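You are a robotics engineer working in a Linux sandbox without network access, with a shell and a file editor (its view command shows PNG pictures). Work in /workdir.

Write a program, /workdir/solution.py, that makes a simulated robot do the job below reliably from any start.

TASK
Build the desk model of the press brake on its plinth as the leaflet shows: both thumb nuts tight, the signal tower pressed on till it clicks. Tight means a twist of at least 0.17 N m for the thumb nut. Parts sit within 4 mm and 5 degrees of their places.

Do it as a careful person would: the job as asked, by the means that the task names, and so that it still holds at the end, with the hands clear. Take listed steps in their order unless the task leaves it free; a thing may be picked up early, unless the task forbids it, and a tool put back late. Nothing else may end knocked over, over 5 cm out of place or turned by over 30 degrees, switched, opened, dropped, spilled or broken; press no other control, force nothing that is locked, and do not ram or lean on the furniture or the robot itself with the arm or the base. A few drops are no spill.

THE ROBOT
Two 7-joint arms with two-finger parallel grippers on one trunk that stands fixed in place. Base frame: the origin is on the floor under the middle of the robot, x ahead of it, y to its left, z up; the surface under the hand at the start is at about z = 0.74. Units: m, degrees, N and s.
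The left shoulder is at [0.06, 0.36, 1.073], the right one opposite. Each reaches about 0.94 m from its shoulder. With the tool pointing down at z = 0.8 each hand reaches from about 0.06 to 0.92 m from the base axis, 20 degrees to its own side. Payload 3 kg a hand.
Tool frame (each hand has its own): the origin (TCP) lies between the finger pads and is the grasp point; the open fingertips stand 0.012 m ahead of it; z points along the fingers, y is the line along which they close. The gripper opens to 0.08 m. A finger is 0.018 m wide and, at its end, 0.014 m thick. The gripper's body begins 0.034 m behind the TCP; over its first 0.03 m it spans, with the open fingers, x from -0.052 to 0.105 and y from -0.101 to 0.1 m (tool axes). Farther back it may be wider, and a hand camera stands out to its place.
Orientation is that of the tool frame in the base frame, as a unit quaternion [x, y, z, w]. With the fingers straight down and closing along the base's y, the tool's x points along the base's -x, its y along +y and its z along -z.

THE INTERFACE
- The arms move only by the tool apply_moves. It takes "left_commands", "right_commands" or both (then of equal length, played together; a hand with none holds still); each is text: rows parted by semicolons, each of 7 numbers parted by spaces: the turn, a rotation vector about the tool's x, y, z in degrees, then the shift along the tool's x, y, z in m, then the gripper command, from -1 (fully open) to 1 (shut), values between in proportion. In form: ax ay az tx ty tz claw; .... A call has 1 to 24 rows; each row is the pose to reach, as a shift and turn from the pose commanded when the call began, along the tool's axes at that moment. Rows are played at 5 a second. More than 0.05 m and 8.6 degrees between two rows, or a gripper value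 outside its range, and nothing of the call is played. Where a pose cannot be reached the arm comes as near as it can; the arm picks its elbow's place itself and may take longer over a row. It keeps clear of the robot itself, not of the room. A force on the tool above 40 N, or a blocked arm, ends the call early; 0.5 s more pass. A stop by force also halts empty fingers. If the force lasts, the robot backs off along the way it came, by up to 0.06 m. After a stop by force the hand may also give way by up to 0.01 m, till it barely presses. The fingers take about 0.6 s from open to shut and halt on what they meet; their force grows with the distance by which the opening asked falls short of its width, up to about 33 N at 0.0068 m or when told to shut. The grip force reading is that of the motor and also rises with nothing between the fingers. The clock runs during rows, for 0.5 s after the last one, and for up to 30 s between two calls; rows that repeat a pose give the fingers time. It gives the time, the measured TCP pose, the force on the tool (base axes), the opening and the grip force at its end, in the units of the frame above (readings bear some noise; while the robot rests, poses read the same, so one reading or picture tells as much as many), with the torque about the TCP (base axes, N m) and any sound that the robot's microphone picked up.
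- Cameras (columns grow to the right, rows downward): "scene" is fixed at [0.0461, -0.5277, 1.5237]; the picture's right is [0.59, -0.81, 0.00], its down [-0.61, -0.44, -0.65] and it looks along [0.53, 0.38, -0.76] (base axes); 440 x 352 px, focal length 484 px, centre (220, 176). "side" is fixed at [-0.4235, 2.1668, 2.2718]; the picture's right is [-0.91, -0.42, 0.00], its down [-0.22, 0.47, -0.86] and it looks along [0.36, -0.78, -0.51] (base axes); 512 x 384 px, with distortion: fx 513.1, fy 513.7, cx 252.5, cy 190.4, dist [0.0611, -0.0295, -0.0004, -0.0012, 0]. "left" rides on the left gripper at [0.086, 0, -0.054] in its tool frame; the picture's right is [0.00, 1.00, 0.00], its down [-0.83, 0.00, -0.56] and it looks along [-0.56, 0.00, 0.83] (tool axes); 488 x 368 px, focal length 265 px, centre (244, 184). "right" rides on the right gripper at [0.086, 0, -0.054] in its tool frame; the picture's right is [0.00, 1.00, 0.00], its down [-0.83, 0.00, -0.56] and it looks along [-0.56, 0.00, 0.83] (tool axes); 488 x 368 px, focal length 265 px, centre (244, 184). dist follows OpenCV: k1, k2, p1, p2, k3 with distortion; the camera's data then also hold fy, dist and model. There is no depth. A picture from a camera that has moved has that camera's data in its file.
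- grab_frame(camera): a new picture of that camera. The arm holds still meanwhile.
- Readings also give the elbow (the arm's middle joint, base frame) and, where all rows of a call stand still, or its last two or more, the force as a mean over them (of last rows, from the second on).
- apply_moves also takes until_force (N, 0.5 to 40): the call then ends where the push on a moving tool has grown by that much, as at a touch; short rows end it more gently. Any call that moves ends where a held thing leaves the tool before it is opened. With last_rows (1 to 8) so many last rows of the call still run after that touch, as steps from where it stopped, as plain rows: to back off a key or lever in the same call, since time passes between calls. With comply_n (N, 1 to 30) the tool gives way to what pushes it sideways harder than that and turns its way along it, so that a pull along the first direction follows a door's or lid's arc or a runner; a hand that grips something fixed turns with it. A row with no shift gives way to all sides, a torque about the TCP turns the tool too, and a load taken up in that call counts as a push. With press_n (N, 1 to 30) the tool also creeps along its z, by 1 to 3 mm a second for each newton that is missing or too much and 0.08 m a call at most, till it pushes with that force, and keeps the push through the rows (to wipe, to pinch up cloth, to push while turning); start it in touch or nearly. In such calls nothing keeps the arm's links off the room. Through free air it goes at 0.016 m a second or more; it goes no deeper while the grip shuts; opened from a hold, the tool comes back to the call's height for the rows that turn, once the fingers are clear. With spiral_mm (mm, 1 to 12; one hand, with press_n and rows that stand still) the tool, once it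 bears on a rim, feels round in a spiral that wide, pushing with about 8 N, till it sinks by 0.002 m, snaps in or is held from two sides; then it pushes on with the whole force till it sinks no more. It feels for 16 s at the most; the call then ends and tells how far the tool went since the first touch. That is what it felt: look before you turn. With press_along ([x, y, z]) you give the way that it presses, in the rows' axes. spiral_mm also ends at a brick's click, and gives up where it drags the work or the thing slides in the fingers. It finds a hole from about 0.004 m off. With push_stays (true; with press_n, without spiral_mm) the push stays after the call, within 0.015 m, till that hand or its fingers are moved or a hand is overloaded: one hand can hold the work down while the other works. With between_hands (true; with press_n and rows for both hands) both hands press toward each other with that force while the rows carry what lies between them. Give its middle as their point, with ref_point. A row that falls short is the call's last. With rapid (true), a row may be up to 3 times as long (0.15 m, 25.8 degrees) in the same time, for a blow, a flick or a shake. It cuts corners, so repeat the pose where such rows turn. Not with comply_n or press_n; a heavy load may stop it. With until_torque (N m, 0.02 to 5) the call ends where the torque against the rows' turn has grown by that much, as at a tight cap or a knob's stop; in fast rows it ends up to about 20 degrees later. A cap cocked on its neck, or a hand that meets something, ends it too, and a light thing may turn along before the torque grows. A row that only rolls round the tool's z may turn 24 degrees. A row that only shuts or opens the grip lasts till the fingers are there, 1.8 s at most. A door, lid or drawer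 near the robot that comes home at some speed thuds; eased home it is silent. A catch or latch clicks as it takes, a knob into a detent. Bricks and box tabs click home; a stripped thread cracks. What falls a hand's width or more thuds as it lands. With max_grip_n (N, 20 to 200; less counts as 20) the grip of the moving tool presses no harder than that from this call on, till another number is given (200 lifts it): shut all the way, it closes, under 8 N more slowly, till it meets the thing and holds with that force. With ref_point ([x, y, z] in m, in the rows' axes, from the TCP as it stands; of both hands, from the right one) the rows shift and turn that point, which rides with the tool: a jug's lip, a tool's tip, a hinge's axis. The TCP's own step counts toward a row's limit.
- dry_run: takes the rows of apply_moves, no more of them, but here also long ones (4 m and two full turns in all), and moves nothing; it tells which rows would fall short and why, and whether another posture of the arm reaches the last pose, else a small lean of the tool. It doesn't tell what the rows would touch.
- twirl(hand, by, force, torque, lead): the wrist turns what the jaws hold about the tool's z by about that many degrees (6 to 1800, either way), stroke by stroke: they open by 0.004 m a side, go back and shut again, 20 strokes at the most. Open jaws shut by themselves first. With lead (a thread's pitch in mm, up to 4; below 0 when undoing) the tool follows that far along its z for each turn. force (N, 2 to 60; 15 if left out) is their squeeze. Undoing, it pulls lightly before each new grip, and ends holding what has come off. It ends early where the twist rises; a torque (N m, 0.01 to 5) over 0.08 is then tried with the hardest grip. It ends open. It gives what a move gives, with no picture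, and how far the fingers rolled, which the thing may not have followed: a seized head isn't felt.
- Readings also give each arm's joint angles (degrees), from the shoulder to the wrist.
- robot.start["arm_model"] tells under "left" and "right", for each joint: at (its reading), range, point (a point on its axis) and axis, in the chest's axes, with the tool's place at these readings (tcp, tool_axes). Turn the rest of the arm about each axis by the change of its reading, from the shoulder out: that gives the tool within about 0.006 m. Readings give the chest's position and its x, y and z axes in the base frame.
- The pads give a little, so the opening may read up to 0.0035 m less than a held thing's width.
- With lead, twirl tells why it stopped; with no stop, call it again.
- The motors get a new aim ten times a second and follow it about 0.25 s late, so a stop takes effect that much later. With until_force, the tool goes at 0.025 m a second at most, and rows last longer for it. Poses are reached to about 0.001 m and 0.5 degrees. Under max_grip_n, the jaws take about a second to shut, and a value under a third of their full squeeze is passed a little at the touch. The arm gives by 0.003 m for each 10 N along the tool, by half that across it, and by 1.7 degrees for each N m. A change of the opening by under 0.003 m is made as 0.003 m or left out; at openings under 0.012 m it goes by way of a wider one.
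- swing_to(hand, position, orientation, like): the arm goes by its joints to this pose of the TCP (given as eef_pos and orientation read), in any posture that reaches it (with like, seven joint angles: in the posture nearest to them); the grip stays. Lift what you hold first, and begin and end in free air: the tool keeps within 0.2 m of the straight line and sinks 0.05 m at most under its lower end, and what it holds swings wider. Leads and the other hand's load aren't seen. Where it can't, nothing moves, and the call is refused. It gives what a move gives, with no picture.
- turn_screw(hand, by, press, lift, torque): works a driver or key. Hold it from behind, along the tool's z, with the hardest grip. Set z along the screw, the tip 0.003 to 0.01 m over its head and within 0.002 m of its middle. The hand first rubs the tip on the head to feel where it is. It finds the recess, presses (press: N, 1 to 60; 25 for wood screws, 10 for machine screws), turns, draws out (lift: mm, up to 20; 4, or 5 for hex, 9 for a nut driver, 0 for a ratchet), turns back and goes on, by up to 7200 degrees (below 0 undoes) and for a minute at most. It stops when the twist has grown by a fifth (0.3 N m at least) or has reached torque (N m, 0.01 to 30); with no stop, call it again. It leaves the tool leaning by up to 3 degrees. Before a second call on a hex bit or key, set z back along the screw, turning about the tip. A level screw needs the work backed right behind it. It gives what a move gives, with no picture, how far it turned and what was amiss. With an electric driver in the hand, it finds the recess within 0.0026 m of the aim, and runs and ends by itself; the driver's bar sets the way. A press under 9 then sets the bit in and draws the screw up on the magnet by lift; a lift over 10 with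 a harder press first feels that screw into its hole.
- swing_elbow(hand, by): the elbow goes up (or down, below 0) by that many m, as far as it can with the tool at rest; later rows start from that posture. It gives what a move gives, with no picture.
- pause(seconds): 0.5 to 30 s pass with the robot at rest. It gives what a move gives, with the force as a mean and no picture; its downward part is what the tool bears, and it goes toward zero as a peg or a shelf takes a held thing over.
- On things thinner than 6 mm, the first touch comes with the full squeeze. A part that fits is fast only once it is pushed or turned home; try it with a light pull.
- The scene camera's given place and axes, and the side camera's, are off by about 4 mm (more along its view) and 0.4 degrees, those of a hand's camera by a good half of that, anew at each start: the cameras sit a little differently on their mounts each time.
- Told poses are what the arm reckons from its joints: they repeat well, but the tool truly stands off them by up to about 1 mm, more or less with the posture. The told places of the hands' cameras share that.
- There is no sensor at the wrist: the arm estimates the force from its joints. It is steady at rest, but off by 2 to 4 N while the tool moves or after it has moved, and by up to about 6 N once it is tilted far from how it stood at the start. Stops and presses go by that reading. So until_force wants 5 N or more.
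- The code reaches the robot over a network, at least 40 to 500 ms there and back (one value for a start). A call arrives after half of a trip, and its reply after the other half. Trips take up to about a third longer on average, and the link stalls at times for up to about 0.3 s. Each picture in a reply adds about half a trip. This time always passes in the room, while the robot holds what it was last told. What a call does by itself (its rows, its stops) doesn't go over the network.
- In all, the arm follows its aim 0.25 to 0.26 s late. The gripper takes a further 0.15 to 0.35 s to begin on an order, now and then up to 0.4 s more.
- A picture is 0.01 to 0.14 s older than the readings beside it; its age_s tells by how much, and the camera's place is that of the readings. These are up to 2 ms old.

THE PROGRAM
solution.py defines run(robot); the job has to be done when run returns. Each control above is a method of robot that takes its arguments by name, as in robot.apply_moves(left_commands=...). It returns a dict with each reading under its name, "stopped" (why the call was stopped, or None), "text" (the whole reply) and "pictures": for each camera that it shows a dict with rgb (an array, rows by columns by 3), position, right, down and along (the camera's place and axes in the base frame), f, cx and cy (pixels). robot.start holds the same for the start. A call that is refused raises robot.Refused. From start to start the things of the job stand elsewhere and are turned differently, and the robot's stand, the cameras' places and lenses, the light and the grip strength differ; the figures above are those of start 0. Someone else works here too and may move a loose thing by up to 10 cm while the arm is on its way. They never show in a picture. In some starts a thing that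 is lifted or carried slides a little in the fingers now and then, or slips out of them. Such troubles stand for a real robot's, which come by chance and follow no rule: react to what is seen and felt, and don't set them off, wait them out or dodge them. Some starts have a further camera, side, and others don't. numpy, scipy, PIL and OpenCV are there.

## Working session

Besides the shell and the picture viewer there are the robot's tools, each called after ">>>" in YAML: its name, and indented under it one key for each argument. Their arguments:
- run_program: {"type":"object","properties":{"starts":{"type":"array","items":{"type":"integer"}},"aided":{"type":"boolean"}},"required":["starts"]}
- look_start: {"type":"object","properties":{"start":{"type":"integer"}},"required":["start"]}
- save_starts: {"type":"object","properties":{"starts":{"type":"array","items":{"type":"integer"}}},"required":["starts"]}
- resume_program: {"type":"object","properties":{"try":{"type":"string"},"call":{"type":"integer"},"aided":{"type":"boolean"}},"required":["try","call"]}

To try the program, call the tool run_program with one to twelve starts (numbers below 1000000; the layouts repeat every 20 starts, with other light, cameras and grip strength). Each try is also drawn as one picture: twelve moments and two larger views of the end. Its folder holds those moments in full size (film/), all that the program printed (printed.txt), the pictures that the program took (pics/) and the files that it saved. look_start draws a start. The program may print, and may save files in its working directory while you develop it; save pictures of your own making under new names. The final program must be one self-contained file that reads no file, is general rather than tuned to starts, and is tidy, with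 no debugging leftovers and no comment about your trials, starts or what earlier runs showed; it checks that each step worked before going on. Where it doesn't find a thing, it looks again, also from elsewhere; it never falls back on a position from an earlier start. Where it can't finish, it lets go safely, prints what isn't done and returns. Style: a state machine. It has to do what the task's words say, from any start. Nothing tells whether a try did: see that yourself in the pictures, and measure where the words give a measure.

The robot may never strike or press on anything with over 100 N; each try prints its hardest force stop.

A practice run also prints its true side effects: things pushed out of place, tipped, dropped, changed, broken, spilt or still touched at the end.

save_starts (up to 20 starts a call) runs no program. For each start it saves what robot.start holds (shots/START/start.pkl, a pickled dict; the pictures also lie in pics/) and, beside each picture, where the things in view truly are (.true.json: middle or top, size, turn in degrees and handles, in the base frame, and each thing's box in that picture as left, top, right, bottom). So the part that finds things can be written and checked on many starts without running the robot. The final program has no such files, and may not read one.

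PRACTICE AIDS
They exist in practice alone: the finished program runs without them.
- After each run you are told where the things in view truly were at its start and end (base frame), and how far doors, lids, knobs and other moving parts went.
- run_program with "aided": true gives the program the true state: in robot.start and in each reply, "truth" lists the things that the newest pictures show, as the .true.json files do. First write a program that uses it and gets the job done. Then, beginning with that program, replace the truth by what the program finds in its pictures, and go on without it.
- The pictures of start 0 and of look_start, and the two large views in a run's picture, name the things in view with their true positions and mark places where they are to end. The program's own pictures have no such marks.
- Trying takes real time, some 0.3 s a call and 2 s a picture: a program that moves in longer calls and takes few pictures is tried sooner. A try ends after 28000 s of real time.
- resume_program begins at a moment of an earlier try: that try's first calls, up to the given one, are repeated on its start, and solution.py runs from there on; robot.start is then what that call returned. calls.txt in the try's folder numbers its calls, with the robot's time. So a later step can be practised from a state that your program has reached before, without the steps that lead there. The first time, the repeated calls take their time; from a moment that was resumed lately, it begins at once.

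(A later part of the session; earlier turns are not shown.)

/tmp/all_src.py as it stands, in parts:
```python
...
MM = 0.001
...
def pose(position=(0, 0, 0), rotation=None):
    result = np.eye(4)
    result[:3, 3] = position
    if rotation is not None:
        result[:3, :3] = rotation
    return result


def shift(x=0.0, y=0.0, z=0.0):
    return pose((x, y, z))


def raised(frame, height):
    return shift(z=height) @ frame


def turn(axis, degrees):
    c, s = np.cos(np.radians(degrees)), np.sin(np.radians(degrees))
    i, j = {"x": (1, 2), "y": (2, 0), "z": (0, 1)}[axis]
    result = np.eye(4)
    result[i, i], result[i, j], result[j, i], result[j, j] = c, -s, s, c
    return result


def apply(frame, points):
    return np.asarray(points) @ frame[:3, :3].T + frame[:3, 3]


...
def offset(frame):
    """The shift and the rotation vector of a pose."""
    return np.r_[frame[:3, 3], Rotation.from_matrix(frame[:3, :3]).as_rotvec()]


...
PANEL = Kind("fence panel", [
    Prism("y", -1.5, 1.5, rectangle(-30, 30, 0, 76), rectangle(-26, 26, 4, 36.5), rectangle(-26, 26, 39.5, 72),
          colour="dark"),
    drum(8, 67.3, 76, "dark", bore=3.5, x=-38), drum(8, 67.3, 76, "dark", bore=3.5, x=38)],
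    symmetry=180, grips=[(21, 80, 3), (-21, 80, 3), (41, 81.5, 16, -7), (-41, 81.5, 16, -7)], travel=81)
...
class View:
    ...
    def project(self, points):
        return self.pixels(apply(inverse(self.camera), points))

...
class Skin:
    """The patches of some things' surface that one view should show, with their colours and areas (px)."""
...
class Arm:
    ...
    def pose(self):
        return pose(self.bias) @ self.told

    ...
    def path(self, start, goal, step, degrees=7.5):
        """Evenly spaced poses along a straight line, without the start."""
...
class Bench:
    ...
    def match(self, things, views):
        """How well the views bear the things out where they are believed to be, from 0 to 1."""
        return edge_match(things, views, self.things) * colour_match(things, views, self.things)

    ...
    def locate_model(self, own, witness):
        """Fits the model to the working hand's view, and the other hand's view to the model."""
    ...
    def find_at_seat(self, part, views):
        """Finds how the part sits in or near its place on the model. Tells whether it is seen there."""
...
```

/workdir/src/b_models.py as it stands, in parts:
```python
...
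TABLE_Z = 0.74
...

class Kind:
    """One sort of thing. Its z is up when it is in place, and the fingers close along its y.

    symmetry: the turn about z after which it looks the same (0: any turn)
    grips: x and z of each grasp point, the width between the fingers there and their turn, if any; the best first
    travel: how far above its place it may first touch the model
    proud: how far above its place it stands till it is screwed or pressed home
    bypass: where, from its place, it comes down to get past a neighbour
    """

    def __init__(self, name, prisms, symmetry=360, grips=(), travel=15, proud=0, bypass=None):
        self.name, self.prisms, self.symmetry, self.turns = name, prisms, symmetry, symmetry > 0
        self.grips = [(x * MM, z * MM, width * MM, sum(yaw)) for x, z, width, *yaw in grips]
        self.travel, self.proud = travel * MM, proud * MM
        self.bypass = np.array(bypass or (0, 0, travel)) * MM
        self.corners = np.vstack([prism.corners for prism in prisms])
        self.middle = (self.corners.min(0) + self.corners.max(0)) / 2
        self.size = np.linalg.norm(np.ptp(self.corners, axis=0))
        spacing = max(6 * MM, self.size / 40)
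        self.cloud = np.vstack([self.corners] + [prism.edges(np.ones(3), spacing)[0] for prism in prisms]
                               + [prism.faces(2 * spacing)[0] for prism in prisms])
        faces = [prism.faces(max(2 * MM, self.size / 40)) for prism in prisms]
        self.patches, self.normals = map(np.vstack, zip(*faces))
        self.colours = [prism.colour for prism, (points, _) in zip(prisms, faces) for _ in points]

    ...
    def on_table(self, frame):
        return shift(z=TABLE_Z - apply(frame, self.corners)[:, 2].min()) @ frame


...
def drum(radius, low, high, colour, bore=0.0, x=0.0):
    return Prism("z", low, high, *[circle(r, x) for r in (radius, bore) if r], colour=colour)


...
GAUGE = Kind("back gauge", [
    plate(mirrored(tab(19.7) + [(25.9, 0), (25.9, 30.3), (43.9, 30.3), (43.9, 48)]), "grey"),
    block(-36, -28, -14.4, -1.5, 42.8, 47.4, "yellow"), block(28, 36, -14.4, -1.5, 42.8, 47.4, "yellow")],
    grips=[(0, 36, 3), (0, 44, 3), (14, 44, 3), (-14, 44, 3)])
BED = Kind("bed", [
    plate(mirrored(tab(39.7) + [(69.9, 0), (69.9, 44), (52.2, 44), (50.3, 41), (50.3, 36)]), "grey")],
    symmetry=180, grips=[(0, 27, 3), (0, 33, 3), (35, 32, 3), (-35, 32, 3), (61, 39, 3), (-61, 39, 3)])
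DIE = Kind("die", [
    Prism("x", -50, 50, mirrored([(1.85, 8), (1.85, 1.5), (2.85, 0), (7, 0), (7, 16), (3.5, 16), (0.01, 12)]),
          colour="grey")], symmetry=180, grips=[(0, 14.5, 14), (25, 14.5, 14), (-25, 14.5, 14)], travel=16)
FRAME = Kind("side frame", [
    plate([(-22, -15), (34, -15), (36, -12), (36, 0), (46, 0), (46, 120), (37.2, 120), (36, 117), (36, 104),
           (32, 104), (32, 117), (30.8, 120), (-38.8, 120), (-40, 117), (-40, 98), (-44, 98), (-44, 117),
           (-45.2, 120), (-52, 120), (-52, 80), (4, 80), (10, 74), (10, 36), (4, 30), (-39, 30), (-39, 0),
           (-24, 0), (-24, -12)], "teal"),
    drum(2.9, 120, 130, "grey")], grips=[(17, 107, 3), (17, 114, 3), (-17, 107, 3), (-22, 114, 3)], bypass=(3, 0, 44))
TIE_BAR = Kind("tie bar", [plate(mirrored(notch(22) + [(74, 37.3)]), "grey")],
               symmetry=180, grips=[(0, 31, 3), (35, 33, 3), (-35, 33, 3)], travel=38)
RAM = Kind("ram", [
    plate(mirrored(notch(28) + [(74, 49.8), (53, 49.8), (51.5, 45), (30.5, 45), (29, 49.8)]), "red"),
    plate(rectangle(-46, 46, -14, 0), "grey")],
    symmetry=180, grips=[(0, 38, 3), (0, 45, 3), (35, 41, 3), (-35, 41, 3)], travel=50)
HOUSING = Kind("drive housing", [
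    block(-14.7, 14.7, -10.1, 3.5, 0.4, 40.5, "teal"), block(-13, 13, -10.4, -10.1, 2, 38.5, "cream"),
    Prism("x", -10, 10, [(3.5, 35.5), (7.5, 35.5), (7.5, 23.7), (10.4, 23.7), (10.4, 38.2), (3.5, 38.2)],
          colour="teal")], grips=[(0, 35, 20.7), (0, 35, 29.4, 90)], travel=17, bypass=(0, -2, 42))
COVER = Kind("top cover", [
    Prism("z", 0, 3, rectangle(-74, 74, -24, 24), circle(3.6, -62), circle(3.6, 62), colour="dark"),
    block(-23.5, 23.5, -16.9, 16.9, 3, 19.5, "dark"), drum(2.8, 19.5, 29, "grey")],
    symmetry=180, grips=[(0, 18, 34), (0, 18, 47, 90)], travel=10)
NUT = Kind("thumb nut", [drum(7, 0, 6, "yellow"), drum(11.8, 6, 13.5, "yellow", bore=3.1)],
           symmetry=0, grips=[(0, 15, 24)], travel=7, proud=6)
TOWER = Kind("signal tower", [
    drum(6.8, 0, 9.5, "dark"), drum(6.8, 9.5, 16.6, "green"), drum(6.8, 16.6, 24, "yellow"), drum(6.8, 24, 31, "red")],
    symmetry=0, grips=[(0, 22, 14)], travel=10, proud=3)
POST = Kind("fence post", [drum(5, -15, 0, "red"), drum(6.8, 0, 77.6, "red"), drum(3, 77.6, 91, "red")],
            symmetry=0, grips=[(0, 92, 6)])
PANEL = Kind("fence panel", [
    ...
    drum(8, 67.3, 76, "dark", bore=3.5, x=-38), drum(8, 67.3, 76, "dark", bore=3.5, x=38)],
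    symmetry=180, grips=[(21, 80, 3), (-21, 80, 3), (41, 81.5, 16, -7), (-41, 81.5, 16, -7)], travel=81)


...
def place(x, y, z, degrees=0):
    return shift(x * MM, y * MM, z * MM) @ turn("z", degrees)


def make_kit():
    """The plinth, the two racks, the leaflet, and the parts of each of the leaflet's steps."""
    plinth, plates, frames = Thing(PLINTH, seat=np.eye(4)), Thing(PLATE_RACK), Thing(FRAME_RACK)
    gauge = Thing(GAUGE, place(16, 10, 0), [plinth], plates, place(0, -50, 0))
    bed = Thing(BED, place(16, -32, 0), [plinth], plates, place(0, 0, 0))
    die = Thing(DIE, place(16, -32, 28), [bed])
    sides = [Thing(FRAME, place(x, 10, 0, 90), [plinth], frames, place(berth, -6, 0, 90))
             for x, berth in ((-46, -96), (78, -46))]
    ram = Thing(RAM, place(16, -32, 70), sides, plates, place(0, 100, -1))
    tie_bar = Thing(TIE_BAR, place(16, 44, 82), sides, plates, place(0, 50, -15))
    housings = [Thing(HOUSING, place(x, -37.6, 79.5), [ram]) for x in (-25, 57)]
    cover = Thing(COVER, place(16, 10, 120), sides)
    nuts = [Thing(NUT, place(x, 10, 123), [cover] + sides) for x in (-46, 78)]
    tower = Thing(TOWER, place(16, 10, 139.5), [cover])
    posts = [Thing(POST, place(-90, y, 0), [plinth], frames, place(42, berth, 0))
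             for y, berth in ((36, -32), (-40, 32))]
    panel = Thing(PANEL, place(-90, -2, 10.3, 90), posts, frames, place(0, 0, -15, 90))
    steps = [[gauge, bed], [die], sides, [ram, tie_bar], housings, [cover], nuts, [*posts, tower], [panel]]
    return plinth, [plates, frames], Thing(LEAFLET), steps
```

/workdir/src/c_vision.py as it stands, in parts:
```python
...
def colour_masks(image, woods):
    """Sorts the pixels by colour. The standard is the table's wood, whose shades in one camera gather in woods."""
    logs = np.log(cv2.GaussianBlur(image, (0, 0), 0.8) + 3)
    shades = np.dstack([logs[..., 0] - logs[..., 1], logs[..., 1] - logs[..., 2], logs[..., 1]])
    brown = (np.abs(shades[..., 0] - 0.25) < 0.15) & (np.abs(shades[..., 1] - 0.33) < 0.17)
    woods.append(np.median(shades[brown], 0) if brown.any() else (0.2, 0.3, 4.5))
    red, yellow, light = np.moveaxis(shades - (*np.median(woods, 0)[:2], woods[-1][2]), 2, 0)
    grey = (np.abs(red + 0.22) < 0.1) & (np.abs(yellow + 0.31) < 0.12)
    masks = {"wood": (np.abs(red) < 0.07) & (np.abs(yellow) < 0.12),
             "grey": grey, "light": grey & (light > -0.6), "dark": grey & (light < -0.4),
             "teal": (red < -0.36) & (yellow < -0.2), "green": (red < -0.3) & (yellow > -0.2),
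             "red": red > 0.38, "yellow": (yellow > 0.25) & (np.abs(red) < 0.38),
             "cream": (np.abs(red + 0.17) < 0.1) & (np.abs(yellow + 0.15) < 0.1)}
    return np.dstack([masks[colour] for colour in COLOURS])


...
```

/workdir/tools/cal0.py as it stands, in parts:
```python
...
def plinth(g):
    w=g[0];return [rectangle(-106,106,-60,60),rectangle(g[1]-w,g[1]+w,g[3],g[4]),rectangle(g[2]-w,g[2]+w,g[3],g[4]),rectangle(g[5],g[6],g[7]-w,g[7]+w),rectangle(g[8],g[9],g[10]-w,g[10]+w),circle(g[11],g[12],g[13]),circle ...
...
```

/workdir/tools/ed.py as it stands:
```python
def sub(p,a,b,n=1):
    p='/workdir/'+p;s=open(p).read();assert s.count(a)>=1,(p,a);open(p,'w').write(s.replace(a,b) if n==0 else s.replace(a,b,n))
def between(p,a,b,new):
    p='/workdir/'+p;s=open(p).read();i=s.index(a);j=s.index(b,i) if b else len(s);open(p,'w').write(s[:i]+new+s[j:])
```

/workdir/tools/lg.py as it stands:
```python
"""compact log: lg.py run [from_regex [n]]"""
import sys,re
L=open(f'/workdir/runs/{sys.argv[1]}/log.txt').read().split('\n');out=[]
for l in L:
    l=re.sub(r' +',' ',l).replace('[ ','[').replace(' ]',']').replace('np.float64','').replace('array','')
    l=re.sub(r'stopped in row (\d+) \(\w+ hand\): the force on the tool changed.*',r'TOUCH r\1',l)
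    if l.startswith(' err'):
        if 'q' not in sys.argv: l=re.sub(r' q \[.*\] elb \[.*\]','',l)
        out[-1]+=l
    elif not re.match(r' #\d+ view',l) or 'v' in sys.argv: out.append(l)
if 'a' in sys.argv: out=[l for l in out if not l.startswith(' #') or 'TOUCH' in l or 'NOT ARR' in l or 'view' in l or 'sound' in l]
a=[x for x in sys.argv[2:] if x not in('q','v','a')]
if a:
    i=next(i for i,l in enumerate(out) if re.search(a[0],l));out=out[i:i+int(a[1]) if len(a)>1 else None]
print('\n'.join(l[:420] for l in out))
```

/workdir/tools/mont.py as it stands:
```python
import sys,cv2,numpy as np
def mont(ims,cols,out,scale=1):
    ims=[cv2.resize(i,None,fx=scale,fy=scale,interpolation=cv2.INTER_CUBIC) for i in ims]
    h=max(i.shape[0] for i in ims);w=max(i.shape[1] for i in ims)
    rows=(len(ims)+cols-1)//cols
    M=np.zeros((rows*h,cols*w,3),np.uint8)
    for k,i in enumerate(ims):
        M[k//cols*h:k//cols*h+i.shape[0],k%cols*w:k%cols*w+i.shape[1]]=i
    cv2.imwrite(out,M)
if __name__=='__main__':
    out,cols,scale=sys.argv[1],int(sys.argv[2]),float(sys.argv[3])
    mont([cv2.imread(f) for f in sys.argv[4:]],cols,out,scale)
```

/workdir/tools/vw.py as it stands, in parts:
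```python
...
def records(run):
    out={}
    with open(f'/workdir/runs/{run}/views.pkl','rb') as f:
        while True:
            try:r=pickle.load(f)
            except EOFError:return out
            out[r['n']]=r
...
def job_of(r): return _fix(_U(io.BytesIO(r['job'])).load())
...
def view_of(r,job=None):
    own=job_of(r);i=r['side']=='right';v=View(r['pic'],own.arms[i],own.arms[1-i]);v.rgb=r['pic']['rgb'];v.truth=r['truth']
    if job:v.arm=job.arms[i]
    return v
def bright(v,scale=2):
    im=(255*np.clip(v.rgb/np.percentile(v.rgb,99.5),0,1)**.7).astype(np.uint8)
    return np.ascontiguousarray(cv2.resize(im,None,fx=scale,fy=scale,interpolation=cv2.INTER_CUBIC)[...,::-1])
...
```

```bash
cd /workdir && cat > tools/ec.py <<'E'
"""edge/colour match per state and kind"""
import sys,glob,re,collections,numpy as np
D=collections.defaultdict(list)
for d in sorted(glob.glob(f'/workdir/runs/{sys.argv[1]}*')):
    st=None
    for l in open(d+'/log.txt'):
        m=re.match(r'([A-Z_]+) ',l)
        if m: st=m[1];seen=set();head=l
        m=re.match(r'\s+align (.*?) (\d+) \[.*e (\S+) c (\S+)',l)
        if m and st in('APPROACH','AIM','INSPECT') and m[1] not in seen and (m[1] in head or not seen):
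            seen.add(m[1]);D[st,m[1]].append((float(m[3])*float(m[4]),float(m[3]),float(m[4]),d[-3:]))
for k in sorted(D):
    v=sorted(D[k]);print(k,len(v),'med e %.2f c %.2f'%(np.median([x[1] for x in v]),np.median([x[2] for x in v])),'low',[x[1:] for x in v[:3]])
E
python tools/ec.py 017; python tools/lg.py 017_start139 "INSPECT fence panel" 14 v
```

```text
('AIM', 'back gauge') 12 med e 0.79 c 0.95 low [(0.7, 0.88, '125'), (0.79, 0.87, '139'), (0.72, 0.96, '128')]
('AIM', 'bed') 10 med e 0.82 c 0.64 low [(0.79, 0.5, '125'), (0.84, 0.49, '132'), (0.86, 0.49, '122')]
('AIM', 'die') 11 med e 0.73 c 0.82 low [(0.64, 0.77, '127'), (0.68, 0.82, '126'), (0.7, 0.82, '132')]
('AIM', 'drive housing') 32 med e 0.69 c 0.91 low [(0.67, 0.71, '139'), (0.62, 0.79, '127'), (0.61, 0.9, '125')]
('AIM', 'fence panel') 8 med e 0.78 c 0.69 low [(0.69, 0.44, '139'), (0.57, 0.71, '134'), (0.59, 0.69, '134')]
('AIM', 'fence post') 16 med e 0.79 c 0.94 low [(0.71, 0.81, '126'), (0.75, 0.83, '127'), (0.75, 0.84, '132')]
('AIM', 'plinth') 150 med e 0.74 c 0.87 low [(0.63, 0.74, '120'), (0.6, 0.78, '126'), (0.67, 0.71, '134')]
('AIM', 'ram') 9 med e 0.86 c 0.83 low [(0.59, 0.83, '138'), (0.82, 0.79, '125'), (0.83, 0.8, '120')]
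('AIM', 'side frame') 18 med e 0.81 c 0.91 low [(0.79, 0.78, '139'), (0.72, 0.87, '126'), (0.74, 0.86, '125')]
('AIM', 'signal tower') 14 med e 0.81 c 0.74 low [(0.78, 0.63, '127'), (0.76, 0.68, '127'), (0.81, 0.64, '139')]
('AIM', 'thumb nut') 19 med e 0.64 c 0.88 low [(0.42, 0.82, '134'), (0.63, 0.8, '127'), (0.66, 0.78, '132')]
('AIM', 'tie bar') 9 med e 0.78 c 0.82 low [(0.84, 0.63, '139'), (0.87, 0.62, '132'), (0.71, 0.82, '127')]
('AIM', 'top cover') 8 med e 0.68 c 0.86 low [(0.69, 0.66, '127'), (0.68, 0.74, '132'), (0.63, 0.86, '139')]
('APPROACH', 'back gauge') 21 med e 0.80 c 0.94 low [(0.22, 0.38, '123'), (0.38, 0.6, '127'), (0.56, 0.59, '127')]
('APPROACH', 'bed') 13 med e 0.85 c 0.88 low [(0.29, 0.29, '128'), (0.73, 0.88, '125'), (0.74, 0.88, '139')]
('APPROACH', 'die') 13 med e 0.76 c 0.92 low [(0.26, 0.29, '125'), (0.71, 0.92, '134'), (0.71, 0.92, '139')]
('APPROACH', 'drive housing') 38 med e 0.79 c 0.92 low [(0.31, 0.66, '138'), (0.31, 0.69, '138'), (0.43, 0.8, '138')]
('APPROACH', 'fence panel') 6 med e 0.83 c 0.79 low [(0.8, 0.45, '139'), (0.82, 0.56, '120'), (0.84, 0.68, '134')]
('APPROACH', 'fence post') 17 med e 0.79 c 0.85 low [(0.71, 0.82, '126'), (0.69, 0.85, '139'), (0.69, 0.86, '126')]
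('APPROACH', 'plinth') 9 med e 0.78 c 0.98 low [(0.55, 0.93, '123'), (0.66, 0.93, '127'), (0.69, 0.95, '127')]
('APPROACH', 'rack of frames') 40 med e 0.76 c 0.95 low [(0.63, 0.76, '122'), (0.62, 0.78, '126'), (0.61, 0.83, '139')]
('APPROACH', 'rack of plates') 43 med e 0.59 c 0.92 low [(0.46, 0.73, '138'), (0.5, 0.79, '125'), (0.57, 0.73, '127')]
('APPROACH', 'ram') 12 med e 0.83 c 0.89 low [(0.86, 0.69, '126'), (0.89, 0.67, '134'), (0.73, 0.83, '138')]
('APPROACH', 'side frame') 18 med e 0.81 c 0.85 low [(0.72, 0.56, '126'), (0.84, 0.62, '127'), (0.84, 0.62, '132')]
('APPROACH', 'signal tower') 9 med e 0.83 c 0.80 low [(0.76, 0.8, '125'), (0.79, 0.78, '139'), (0.8, 0.81, '120')]
('APPROACH', 'thumb nut') 22 med e 0.71 c 0.95 low [(0.11, 0.0, '120'), (0.2, 0.0, '135'), (0.64, 0.96, '125')]
('APPROACH', 'tie bar') 11 med e 0.55 c 0.96 low [(0.28, 0.96, '122'), (0.45, 0.92, '132'), (0.55, 0.8, '139')]
('APPROACH', 'top cover') 9 med e 0.79 c 0.88 low [(0.66, 0.91, '126'), (0.79, 0.84, '120'), (0.82, 0.81, '132')]
('INSPECT', 'back gauge') 12 med e 0.81 c 0.91 low [(0.77, 0.88, '125'), (0.81, 0.87, '128'), (0.78, 0.91, '134')]
('INSPECT', 'bed') 10 med e 0.84 c 0.76 low [(0.82, 0.44, '139'), (0.83, 0.65, '132'), (0.85, 0.68, '125')]
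('INSPECT', 'die') 9 med e 0.74 c 0.97 low [(0.7, 0.88, '127'), (0.7, 0.9, '125'), (0.72, 0.88, '132')]
('INSPECT', 'drive housing') 21 med e 0.76 c 0.82 low [(0.64, 0.76, '127'), (0.76, 0.68, '139'), (0.7, 0.75, '120')]
('INSPECT', 'fence panel') 6 med e 0.78 c 0.47 low [(0.68, 0.18, '139'), (0.77, 0.38, '120'), (0.79, 0.43, '134')]
('INSPECT', 'fence post') 16 med e 0.80 c 0.85 low [(0.74, 0.78, '126'), (0.78, 0.79, '127'), (0.8, 0.83, '120')]
('INSPECT', 'plinth') 142 med e 0.74 c 0.87 low [(0.6, 0.74, '126'), (0.66, 0.68, '139'), (0.66, 0.7, '125')]
('INSPECT', 'ram') 9 med e 0.86 c 0.87 low [(0.85, 0.83, '125'), (0.86, 0.84, '120'), (0.86, 0.85, '139')]
('INSPECT', 'side frame') 18 med e 0.81 c 0.90 low [(0.75, 0.89, '139'), (0.79, 0.85, '125'), (0.81, 0.86, '127')]
('INSPECT', 'signal tower') 8 med e 0.84 c 0.88 low [(0.81, 0.85, '139'), (0.78, 0.9, '125'), (0.84, 0.87, '126')]
('INSPECT', 'thumb nut') 16 med e 0.80 c 0.89 low [(0.77, 0.78, '125'), (0.73, 0.88, '125'), (0.74, 0.87, '127')]
('INSPECT', 'tie bar') 9 med e 0.79 c 0.80 low [(0.81, 0.48, '139'), (0.87, 0.5, '132'), (0.71, 0.66, '125')]
('INSPECT', 'top cover') 8 med e 0.74 c 0.94 low [(0.73, 0.92, '127'), (0.72, 0.94, '139'), (0.74, 0.92, '120')]
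INSPECT fence panel @511 t=1080 cpu=81
 #512 view 101 right
 #513 view 102 left
 #514 1085s l [440.1 389.9 1109.9] F [1. 1. 1.7] Mz 0.0 o 80.1 g 0 err [-0.14 -0.06 -0.56] 
 #515 1086s l {'by': 0.1} [440.1 389.9 1109.9] F [1. 1.1 1.7] Mz 0.0 o 80.1 g 0 left hand out of reach, approached as far as the arm can: row 1
 #516 1087s l [440.1 389.9 1109.9] F [1. 1.1 1.7] Mz 0.0 o 80.1 g 0 err [-0.11 -0.05 -0.42] 
 align plinth 16 [-0.19 0.23 0. 0. 0. 0.1] e 0.66 c 0.68 truth-est [0.12 0.02 0.] yaw -0 tilt 0
 align plinth 16 [0.24 -0.65 -0.37 0. 0. -0.03] e 0.72 c 0.82 truth-est [-0.12 0.67 0.37] yaw -0 tilt 0
 align plinth 16 [-0.28 0.51 0.67 0. 0. -0.06] e 0.64 c 0.61 truth-est [0.16 0.16 -0.3] yaw -0 tilt 0
 align fence panel 1 [-0.01 -0.81 -0.61 -0.5 0.06 0.14] e 0.68 c 0.18 truth-est [0.52 0.75 0.02] yaw 1 tilt 0
 align fence panel 1 [-2.65 -1. -7.94 4.1 -6.44 7.96] e 0.39 c 0.50 truth-est [8.6 3.68 6.5] yaw -7 tilt 0
SEARCH fence panel @516 t=1087 cpu=83
 #517 1093s r [549.1 -36.1 959.6] F [0.2 -1. 0.6] Mz -0.01 o 80.1 g 0 err [-0.33 0.03 -0.47] 
 #518 view 103 right
```

```bash
cd /workdir && cat > /tmp/a.py <<'E'
import sys,re;sys.path[:0]=['/workdir/tools']
from vw import *
ims=[]
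for run,ns,kind in(('017_start139',(101,102),PANEL),):
    R=records(run)
    for n in ns:
        j=job_of(R[n]);v=view_of(R[n]);B=j.bench;p=j.plan.part
        sk=Skin([p],v,B.things);uv=v.project(sk.points).round().astype(int)
        im=cv2.GaussianBlur(v.image,(0,0),.8);px=im[uv[:,1],uv[:,0]]
        lg=np.log(px+3);sh=np.c_[lg[:,0]-lg[:,1],lg[:,1]-lg[:,2],lg[:,1]]-np.r_[np.median(v.arm.woods,0)[:2],v.arm.woods[-1][2]]
        print(n,np.percentile(px,[10,50,90],axis=0).round(),np.percentile(sh,[10,50,90],axis=0),np.median(v.arm.woods,0))
        ims.append(np.hstack([bright(v,1),np.dstack([v.colours[...,1]]*3).astype(np.uint8)*255]))
cv2.imwrite('view/v.png',np.vstack(ims))
E
python /tmp/a.py
```

```text
101 [[21. 14. 11.]
 [40. 28. 26.]
 [70. 55. 50.]] [[-0.16 -0.28 -1.78]
 [-0.04 -0.21 -1.19]
 [ 0.24 -0.09 -0.56]] [0.3  0.33 4.53]
102 [[28. 21. 19.]
 [61. 38. 32.]
 [89. 79. 71.]] [[-0.19 -0.32 -1.44]
 [-0.03 -0.21 -0.91]
 [ 0.41 -0.06 -0.21]] [0.23 0.32 4.63]
```

View /workdir/view/v.png

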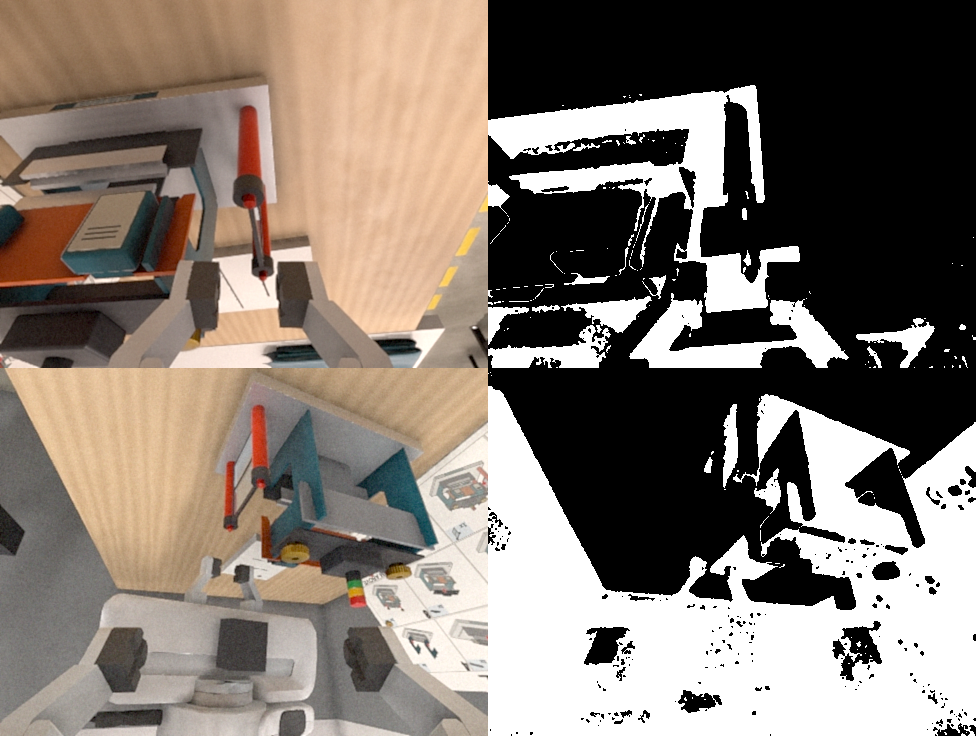

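```bash
cd /workdir && cp -r src /tmp/src017 && cat > tools/insp.py <<'E'
"""replay INSPECT offline: present part and the next (absent) part"""
import sys,re,collections;sys.path[:0]=['/workdir/tools']
from vw import *
P=collections.defaultdict(list);N=collections.defaultdict(list)
for d in sys.argv[1:]:
    R=records(d)
    for n in sorted(R):
        if R[n]['state']=='inspect' and R.get(n+1,{}).get('state')=='inspect':
            j=job_of(R[n+1]);V=[view_of(R[n],j),view_of(R[n+1],j)];B=j.bench;p=j.plan.part
            B.locate_model(*V);ok=B.find_at_seat(p,V);seat=B.plinth.pose@p.seat
            P[p.kind.name].append((round(B.match([p],V),2),round(1e3*np.linalg.norm(p.middle-apply(seat,p.kind.middle)),1),round(1e3*np.linalg.norm(apply(p.pose-seat,p.kind.corners),axis=1).max(),1),d[-3:]))
            p.fitted=True;q=next((q for q in B.parts if not q.fitted),None)
            if q:
                B.find_at_seat(q,V);seat=B.plinth.pose@q.seat;N[q.kind.name].append((round(B.match([q],V),2),round(1e3*np.linalg.norm(apply(q.pose-seat,q.kind.corners),axis=1).max(),1)))
for k in P: print(k,'low',sorted(P[k])[:2],'far',sorted(P[k],key=lambda x:-x[2])[:2],'| absent',sorted(N[k])[::-1][:3])
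E
python - <<'E'
import sys;sys.path[:0]=['/workdir/tools']
from ed import *
sub('src/c_vision.py','''    grey = (np.abs(red + 0.22) < 0.1) & (np.abs(yellow + 0.31) < 0.12)
''','''    black = (np.abs(red + 0.1) < 0.22) & (np.abs(yellow + 0.25) < 0.18) & (light < -0.7)
    grey = (np.abs(red + 0.22) < 0.1) & (np.abs(yellow + 0.31) < 0.12) | black
''')
E
(time python tools/insp.py 017_start139 017_start120 017_start132 | sed 's/np.float[0-9]*//g;s/[()]//g') > /tmp/o1 2>&1 &
python tools/insp.py 017_start134 017_start126 017_start122 017_start127| sed 's/np.float[0-9]*//g;s/[()]//g'; wait; cat /tmp/o1
```

```text
back gauge low [0.73, 0.5, 0.8, '134', 0.75, 0.4, 0.5, '127'] far [0.73, 0.5, 0.8, '134', 0.82, 0.5, 0.7, '122'] | absent []
bed low [0.72, 0.4, 0.5, '127', 0.78, 0.5, 0.6, '126'] far [0.9, 0.8, 1.3, '134', 0.78, 0.5, 0.6, '126'] | absent [0.35, 20.7, 0.32, 25.6, 0.32, 24.2]
die low [0.62, 0.5, 0.6, '127', 0.66, 0.3, 0.6, '126'] far [0.66, 0.3, 0.6, '126', 0.62, 0.5, 0.6, '127'] | absent [0.5, 1.6, 0.48, 1.8, 0.45, 1.6]
side frame low [0.69, 0.3, 0.4, '127', 0.69, 0.5, 0.7, '126'] far [0.69, 0.5, 0.7, '126', 0.79, 0.5, 0.6, '134'] | absent [0.07, 18.3, 0.03, 38.3, 0.03, 10.1]
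ram low [0.73, 0.5, 0.8, '134', 0.75, 0.3, 0.4, '126'] far [0.76, 0.6, 1.0, '127', 0.73, 0.5, 0.8, '134'] | absent [0.06, 20.0, 0.04, 25.4, 0.03, 1.1]
tie bar low [0.69, 0.4, 0.5, '127', 0.72, 0.3, 0.7, '134'] far [0.72, 0.3, 0.7, '134', 0.77, 0.5, 0.6, '122'] | absent [0.17, 23.7, 0.11, 17.5, 0.1, 21.1]
drive housing low [0.61, 2.0, 4.1, '127', 0.63, 0.1, 0.4, '127'] far [0.61, 2.0, 4.1, '127', 0.67, 1.1, 2.8, '127'] | absent [0.18, 21.9, 0.14, 17.6, 0.1, 23.9]
top cover low [0.71, 0.4, 0.7, '126', 0.72, 1.0, 1.2, '127'] far [0.81, 1.1, 1.7, '122', 0.72, 1.0, 1.2, '127'] | absent [0.38, 11.3, 0.35, 32.2, 0.27, 18.3]
thumb nut low [0.65, 0.3, 0.3, '122', 0.65, 0.8, 0.8, '127'] far [0.7, 1.0, 1.0, '134', 0.65, 0.8, 0.8, '127'] | absent [0.03, 19.0, 0.0, 17.9, 0.0, 17.6]
fence post low [0.59, 0.4, 0.6, '126', 0.63, 0.3, 0.4, '127'] far [0.71, 0.7, 0.8, '134', 0.71, 0.5, 0.8, '126'] | absent [0.15, 19.8, 0.1, 27.1, 0.0, 19.8]
signal tower low [0.74, 0.4, 0.4, '126', 0.75, 1.2, 1.3, '127'] far [0.75, 1.2, 1.3, '127', 0.78, 0.9, 0.9, '134'] | absent [0.08, 0.8, 0.08, 0.1, 0.05, 0.1]
fence panel low [0.61, 0.9, 1.0, '134', 0.67, 0.4, 0.9, '126'] far [0.77, 1.0, 1.1, '122', 0.61, 0.9, 1.0, '134'] | absent [0.16, 32.6, 0.09, 21.6, 0.07, 18.7]
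back gauge low [0.74, 0.4, 0.7, '120', 0.75, 0.2, 0.4, '139'] far [0.74, 0.4, 0.7, '120', 0.76, 0.5, 0.5, '132'] | absent []
bed low [0.69, 0.2, 0.6, '132', 0.79, 0.2, 0.4, '120'] far [0.69, 0.2, 0.6, '132', 0.81, 0.3, 0.4, '139'] | absent [0.42, 12.6, 0.34, 23.9, 0.34, 19.0]
die low [0.63, 0.4, 0.5, '132', 0.65, 0.6, 0.7, '139'] far [0.65, 0.6, 0.7, '139', 0.78, 0.2, 0.5, '120'] | absent [0.48, 10.2, 0.46, 2.2, 0.39, 1.3]
side frame low [0.64, 0.2, 0.4, '139', 0.72, 0.1, 0.3, '132'] far [0.76, 0.4, 0.7, '120', 0.73, 0.3, 0.6, '139'] | absent [0.01, 41.4, 0.01, 0.4, 0.0, 33.4]
ram low [0.65, 0.7, 0.8, '120', 0.73, 0.4, 0.6, '139'] far [0.65, 0.7, 0.8, '120', 0.77, 0.5, 0.8, '132'] | absent [0.05, 23.5, 0.03, 1.3, 0.03, 0.8]
tie bar low [0.6, 0.2, 0.7, '120', 0.76, 0.4, 0.4, '139'] far [0.6, 0.2, 0.7, '120', 0.81, 0.4, 0.5, '132'] | absent [0.26, 26.2, 0.09, 23.7, 0.06, 39.2]
drive housing low [0.52, 1.0, 1.2, '139', 0.53, 0.2, 0.3, '120'] far [0.52, 1.0, 1.2, '139', 0.64, 0.6, 0.8, '132'] | absent [0.07, 21.9, 0.07, 10.2, 0.06, 16.4]
top cover low [0.72, 0.4, 0.6, '139', 0.73, 0.8, 0.9, '120'] far [0.73, 0.8, 0.9, '120', 0.72, 0.4, 0.6, '139'] | absent [0.35, 19.1, 0.22, 16.7, 0.19, 13.3]
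thumb nut low [0.67, 0.6, 0.6, '120', 0.69, 0.5, 0.5, '139'] far [0.67, 0.6, 0.6, '120', 0.69, 0.5, 0.5, '139'] | absent [0.0, 18.0, 0.0, 13.4, 0.0, 12.0]
fence post low [0.65, 0.9, 1.0, '120', 0.66, 0.3, 0.4, '120'] far [0.71, 0.7, 1.1, '132', 0.69, 0.7, 1.0, '139'] | absent [0.07, 25.9, 0.04, 29.4, 0.03, 35.1]
signal tower low [0.7, 0.8, 0.9, '139', 0.76, 0.9, 1.0, '120'] far [0.76, 1.0, 1.1, '132', 0.76, 0.9, 1.0, '120'] | absent [0.12, 0.7, 0.1, 19.6, 0.04, 0.1]
fence panel low [0.45, 0.7, 1.0, '139', 0.55, 0.8, 1.0, '120'] far [0.76, 0.7, 1.1, '132', 0.45, 0.7, 1.0, '139'] | absent [0.33, 17.8, 0.17, 34.9, 0.14, 19.3]

real	0m55.938s
user	0m54.873s
sys	0m0.622s
```

```bash
cd /workdir && python - <<'E'
import sys;sys.path[:0]=['/workdir/tools']
from ed import *
p='src/b_models.py'
sub(p,'''    travel: how far above''','''    pinches: axis, middle and width of each place where the other hand can take it when it has fallen over
    travel: how far above''')
sub(p,'grips=(), travel=15','grips=(), pinches=(), travel=15')
sub(p,'''        self.travel, self.proud =''','''        self.pinches = [(pose(np.multiply(middle, MM)) @ CLOSING[axis], width * MM) for axis, *middle, width in pinches]
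        self.travel, self.proud =''')
sub(p,'''

class Kind:''','''CLOSING = {"x": turn("z", 90), "y": np.eye(4), "z": turn("x", 90)}


class Kind:''')
sub(p,'''        return shift(z=TABLE_Z - apply(frame, self.corners)[:, 2].min()) @ frame
''','''        return raised(frame, TABLE_Z - self.bottom(frame))

    def bottom(self, frame):
        return apply(frame, self.corners)[:, 2].min()

    def fallen(self):
        """The turns from upright in which it can come to rest."""
        centre = np.average(self.patches, 0, np.linalg.norm(self.normals, axis=1))
        tips = [turn(axis, degrees) for axis in "xy" for degrees in (-25, 25)]
        for axis in "xy" if self.turns else "y":
            for degrees in range(1, 360 if self.symmetry == 360 else 181):
                frames = [tip @ turn(axis, degrees) for tip in (np.eye(4), turn(axis, 1), turn(axis, -1), *tips)]
                if np.argmin([apply(frame, centre)[2] - self.bottom(frame) for frame in frames]) == 0:
                    yield frames[0]
''')
sub(p,'''    grips=[(0, 36, 3), (0, 44, 3), (14, 44, 3), (-14, 44, 3)])''','''    grips=[(0, 36, 3), (0, 44, 3), (14, 44, 3), (-14, 44, 3)],
    pinches=[("x", 0, 0, 12, 51.8), ("x", 0, 0, 4, 51.8), ("z", 14, 0, 16.5, 63), ("z", -14, 0, 16.5, 63)])''')
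sub(p,'''(61, 39, 3), (-61, 39, 3)])''','''(61, 39, 3), (-61, 39, 3)],
    pinches=[("z", 10, 0, 10.5, 51), ("z", 30, 0, 10.5, 51)])''')
sub(p,'''          colour="grey")], symmetry=180, grips=[(0, 14.5, 14), (25, 14.5, 14), (-25, 14.5, 14)], travel=16)''','''          colour="grey")], symmetry=180, grips=[(0, 14.5, 14), (25, 14.5, 14), (-25, 14.5, 14)],
    pinches=[("y", 30, 0, 8, 14), ("z", 30, 0, 8, 16), ("y", 0, 0, 8, 14), ("z", 42, 0, 8, 16)], travel=16)''')
sub(p,'''    drum(2.9, 120, 130, "grey")], grips=[(17, 107, 3), (17, 114, 3), (-17, 107, 3), (-22, 114, 3)], bypass=(3, 0, 44))''','''    drum(2.9, 120, 130, "grey")], grips=[(17, 107, 3), (17, 114, 3), (-17, 107, 3), (-22, 114, 3)],
    pinches=[("x", 28, 0, 55, 36)], bypass=(3, 0, 44))''')
sub(p,'''(35, 33, 3), (-35, 33, 3)], travel=38)''','''(35, 33, 3), (-35, 33, 3)],
               pinches=[("z", 20, 0, 18.6, 37.3), ("z", 45, 0, 18.6, 37.3)], travel=38)''')
sub(p,'''(35, 41, 3), (-35, 41, 3)], travel=50)''','''(35, 41, 3), (-35, 41, 3)],
    pinches=[("z", 20, 0, 17.9, 63.8), ("z", 41, 0, 15.5, 59)], travel=50)''')
sub(p,'''          colour="teal")], grips=[(0, 35, 20.7), (0, 35, 29.4, 90)], travel=17, bypass=(0, -2, 42))''','''          colour="teal")], grips=[(0, 35, 20.7), (0, 35, 29.4, 90)],
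    pinches=[("x", 0, -3.3, 9, 29.4), ("y", 0, -3.4, 9, 13.9)], travel=18, bypass=(0, -2, 42))''')
sub(p,'''(0, 18, 47, 90)], travel=10)''','''(0, 18, 47, 90)], pinches=[("y", 0, 0, 1.5, 48), ("y", 50, 0, 1.5, 48)], travel=10)''')
sub(p,'''grips=[(0, 15, 24)], travel=7''','''grips=[(0, 15, 24)], pinches=[("y", 0, 0, 3, 24)], travel=7''')
sub(p,'''grips=[(0, 22, 14)], travel=10''','''grips=[(0, 22, 14), (0, 29, 14)], pinches=[("y", 0, 0, 4, 14)], travel=10''')
sub(p,'''grips=[(0, 92, 6)])''','''grips=[(0, 92, 6)], pinches=[("y", 0, 0, z, 14) for z in (38, 60, 12)])''')
sub(p,'''(-41, 81.5, 16, -7)], travel=81)''','''(-41, 81.5, 16, -7)],
    pinches=[("x", 0, 0, 45, 60)], travel=81)''')
sub(p,'place(x, -37.6, 79.5)','place(x, -37.6, 78.8)')
E
cat > /tmp/a.py <<'E'
import sys,time;sys.path[:0]=['/workdir/tools']
from data import *
for k in (GAUGE,BED,DIE,FRAME,TIE_BAR,RAM,HOUSING,COVER,NUT,TOWER,POST,PANEL):
    t=time.time();print(k.name,[np.degrees(offset(f)[3:5]).round().tolist() for f in k.fallen()],round(time.time()-t,2))
E
python /tmp/a.py
```

```text
back gauge [[78.0, 0.0], [-90.0, -0.0]] 0.07
bed [[90.0, 0.0]] 0.03
die [[90.0, 0.0], [180.0, 0.0], [0.0, 180.0]] 0.03
side frame [[89.0, 0.0], [-89.0, 0.0]] 0.07
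tie bar [[90.0, 0.0]] 0.03
ram [[90.0, 0.0]] 0.03
drive housing [[90.0, 0.0], [180.0, 0.0], [-74.0, 0.0], [0.0, 90.0], [0.0, 180.0], [-0.0, -90.0]] 0.07
top cover [[113.0, 0.0], [146.0, 0.0], [0.0, 160.0]] 0.04
thumb nut [[0.0, 180.0]] 0.02
signal tower [[0.0, 180.0]] 0.02
fence post [] 0.02
fence panel [[85.0, 0.0], [180.0, 0.0], [0.0, 180.0]] 0.04
```

```bash
cd /workdir && cp /tmp/src017/b_models.py src/b_models.py && python - <<'E'
import sys;sys.path[:0]=['/workdir/tools']
from ed import *
p='src/b_models.py'
sub(p,'''        return shift(z=TABLE_Z - apply(frame, self.corners)[:, 2].min()) @ frame
''','''        return raised(frame, -self.elevation(frame))

    def elevation(self, frame):
        return apply(frame, self.corners)[:, 2].min() - TABLE_Z
''')
sub(p,'travel=17, bypass=(0, -2, 42)','travel=18, bypass=(0, -2, 43)')
sub(p,'''grips=[(0, 22, 14)], travel=10''','''grips=[(0, 22, 14), (0, 29, 14)], travel=10''')
sub(p,'place(x, -37.6, 79.5)','place(x, -37.6, 78.8)')
sub(p,'''(-41, 81.5, 16, -7)], travel=81)
''','''(-41, 81.5, 16, -7)], travel=81)

# The turns from upright in which a dropped part can come to rest.
FALLS = {
    GAUGE: [("x", 78), ("x", -90)], BED: [("x", 90)], TIE_BAR: [("x", 90)], RAM: [("x", 90)], PANEL: [("x", 85)],
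    FRAME: [("x", 89), ("x", -89)], DIE: [("x", 90), ("x", 180)], COVER: [("x", 113), ("x", 146)],
    HOUSING: [("x", 90), ("x", -74), ("y", 90), ("y", -90), ("x", 180)],
    NUT: [("y", 51), ("y", 90), ("y", 180)], TOWER: [("y", 90), ("y", 180)], POST: [("y", 90)]}

# Where one hand can hold a fallen part and leave its top to the other: closing axis, middle and width.
PINCHES = {
    GAUGE: [("x", 0, 0, 12, 51.8), ("x", 0, 0, 4, 51.8), ("z", 14, 0, 16.5, 63), ("z", -14, 0, 16.5, 63)],
    BED: [("z", 10, 0, 10.5, 51), ("z", 30, 0, 10.5, 51)], RAM: [("z", 20, 0, 17.9, 63.8), ("z", 41, 0, 15.5, 59)],
    TIE_BAR: [("z", 20, 0, 18.6, 37.3), ("z", 45, 0, 18.6, 37.3)], PANEL: [("x", 0, 0, 45, 60)],
    FRAME: [("x", 28, 0, 55, 36)], DIE: [("y", 30, 0, 8, 14), ("z", 30, 0, 8, 16), ("z", 42, 0, 8, 16)],
    COVER: [("y", 0, 0, 1.5, 48), ("x", 0, 0, 14, 47)], HOUSING: [("x", 0, -3.3, 9, 29.4), ("y", 0, -3.4, 9, 13.9)],
    NUT: [("y", 0, 0, 3, 24)], TOWER: [("y", 0, 0, 4, 14)], POST: [("y", 0, 0, z, 14) for z in (38, 60, 12)]}

# Low grips by which a plate in the plinth serves as its handle.
HANDLES = {BED: [(0, 16, 3), (30, 16, 3), (-30, 16, 3), (0, 24, 3)], GAUGE: [(0, 20, 3), (0, 28, 3)]}
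''')
sub(p,'''        self.grips = [(x * MM, z * MM, width * MM, sum(yaw)) for x, z, width, *yaw in grips]
        self.travel, self.proud = travel * MM, proud * MM''','''        self.grips, self.travel, self.proud = grips, travel * MM, proud * MM''')
E
python tools/lg.py 017_start128 "CARRY bed" 45 a;python tools/lg.py 017_start138 "CARRY ram" 40 a
```

```text
CARRY bed @111 t=220 cpu=26
 #112 221s l [718.3 247.3 904.8] F [-0.4 -0.8 0.6] Mz -0.14 o 0.0 g 26 stopped in row 5 (left hand): the held thing left the tool; the commanded pose is now the measured one err [61.32 241.66 -0.19] NOT ARRIVED
SEARCH bed @114 t=224 cpu=27
 align bed 1 [-1.82 8.43 0. -0. -0. 7.15] e 0.32 c 0.76 truth-est [16.28 -6.78 -120.02] yaw 2 tilt 0
 search bed (([0.69, 0.59, 0.77]), 0, 0, (0.34), 'truth-est [31.08 -330.27 2.5] yaw 77 tilt 0') 0.3s
CHOOSE @118 t=232 cpu=27
APPROACH FIT bed left cost 0.2 pitch 0 grip [0. 0. 27.] @118 t=232 cpu=27
 align bed 1 [-14.54 15.28 0. 0. 0. -0.42] e 0.29 c 0.29 truth-est [48.12 -345.21 2.5] yaw 78 tilt 0
SEARCH bed @120 t=238 cpu=27
 align bed 1 [-18.9 23.91 -0. 0. 0. -1.68] e 0.34 c 0.52 truth-est [60.34 -352.56 2.5] yaw 79 tilt 0
 search bed None 0.4s
 search bed None 0.7s
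 search bed None 0.9s
 search bed None 1.0s
FINISH bed @204 t=356 cpu=32

CARRY ram @218 t=429 cpu=37
 #219 430s l [684.9 182.3 911.9] F [-0.4 -0.8 0.3] Mz 0.15 o 0.0 g 24 stopped in row 3 (left hand): the held thing left the tool; the commanded pose is now the measured one err [119.7 238.72 -29.77] NOT ARRIVED
SEARCH ram @223 t=435 cpu=38
 align ram 1 [-2.07 -23.81 0. 0. -0. -4.35] e 0.37 c 0.30 truth-est [-0.54 24.96 -116.71] yaw 5 tilt 2
 search ram None 0.3s
 search ram (([0.7 , 0.23, 0.77]), 82, 0, (0.22), 'truth-est [-44.92 3.14 3.1] yaw 0 tilt 2') 1.3s
CHOOSE @256 t=484 cpu=40
APPROACH FIT ram left cost 0.5 pitch 0 grip [0. 0. 38.] @256 t=484 cpu=41
 align ram 1 [-22.29 1.55 0. 0. 0. -0.2] e 0.74 c 0.94 truth-est [-22.63 1.52 3.1] yaw 0 tilt 2
SEARCH ram @258 t=492 cpu=41
 align ram 1 [-24.13 -0.27 -0. 0. 0. -2.34] e 0.42 c 0.78 truth-est [-20.92 2.56 3.1] yaw 3 tilt 2
 search ram None 0.6s
 search ram (([0.69, 0.2 , 0.77]), 82, 0, (0.32), 'truth-est [-20.23 3.93 3.1] yaw 0 tilt 2') 1.3s
CHOOSE @286 t=534 cpu=44
APPROACH FIT ram left cost 0.5 pitch 0 grip [0. 0. 38.] @286 t=534 cpu=45
 align ram 1 [-15.24 2.26 0. 0. 0. 0.09] e 0.73 c 0.83 truth-est [-4.99 1.68 3.1] yaw 0 tilt 2
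CHOOSE @290 t=543 cpu=45
APPROACH FIT ram left cost 0.5 pitch 0 grip [0. 0. 38.] @290 t=543 cpu=45
 align ram 1 [-0.8 -0.02 0. 0. 0. -0.08] e 0.83 c 1.00 truth-est [-4.19 1.69 3.1] yaw 0 tilt 2
GRASP ram @294 t=547 cpu=45
CARRY ram @297 t=553 cpu=45
AIM ram @303 t=570 cpu=46
 align plinth 6 [0.45 0.87 0. 0. 0. 0.1] e 0.75 c 0.82 truth-est [-0.39 -0.68 0.] yaw -0 tilt 0
 align plinth 6 [0.37 -0.12 -0.54 0. 0. -0.08] e 0.81 c 0.84 truth-est [-0.75 -0.55 0.54] yaw -0 tilt 0
 align plinth 6 [-0.46 0.08 0.75 0. 0. 0.11] e 0.73 c 0.83 truth-est [-0.3 -0.63 -0.22] yaw -0 tilt 0
 align side frame 1 [-0.12 -0.09 -0. -0.02 -0. 0.] e 0.72 c 0.90 truth-est [-0.75 0.35 -0.72] yaw -0 tilt 0
 align side frame 1 [0.15 0.1 0. 0.05 0. 0.] e 0.82 c 0.50 truth-est [-0.64 0.23 -0.72] yaw -0 tilt 0
 align ram 1 [-0.82 -0.26 0.78 -0.04 0.3 0.12] e 0.59 c 0.83 truth-est [-3.92 0.35 2.1] yaw -0 tilt 0
 align ram 1 [-3.87 -0.22 2.93 0.05 0.01 0.14] e 0.86 c 0.86 truth-est [-0.77 0.33 -0.02] yaw -0 tilt 0
 align ram 1 [-0.04 0.03 0.24 0.03 0.03 0.01] e 0.85 c 0.85 truth-est [-0.74 0.3 -0.26] yaw -0 tilt 0
INSERT ram @305 t=570 cpu=47
RELEASE ram @309 t=583 cpu=47
INSPECT ram @311 t=586 cpu=47
 align plinth 6 [0.05 -0.4 -0. 0. 0. -0.01] e 0.76 c 0.82 truth-est [-0.35 -0.23 0.] yaw -0 tilt 0
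 align plinth 6 [0.52 0.36 -0.52 0. 0. -0.03] e 0.79 c 0.78 truth-est [-0.87 -0.59 0.52] yaw -0 tilt 0
 align plinth 6 [-0.58 -0.43 0.69 0. 0. 0.03] e 0.78 c 0.80 truth-est [-0.3 -0.16 -0.17] yaw -0 tilt 0
 align ram 1 [0.15 0.16 -0.02 -0.16 -0.02 0.06] e 0.86 c 0.93 truth-est [-0.53 0.58 -0.05] yaw -0 tilt 0
 align ram 1 [0.18 0.1 -0.07 -0.24 -0.05 0.06] e 0.85 c 0.93 truth-est [-0.56 0.62 -0.] yaw -0 tilt 0
CHOOSE @317 t=594 cpu=48
APPROACH FIT tie bar left cost 1.4 pitch 0 grip [35. 0. 33.] @317 t=594 cpu=48
```

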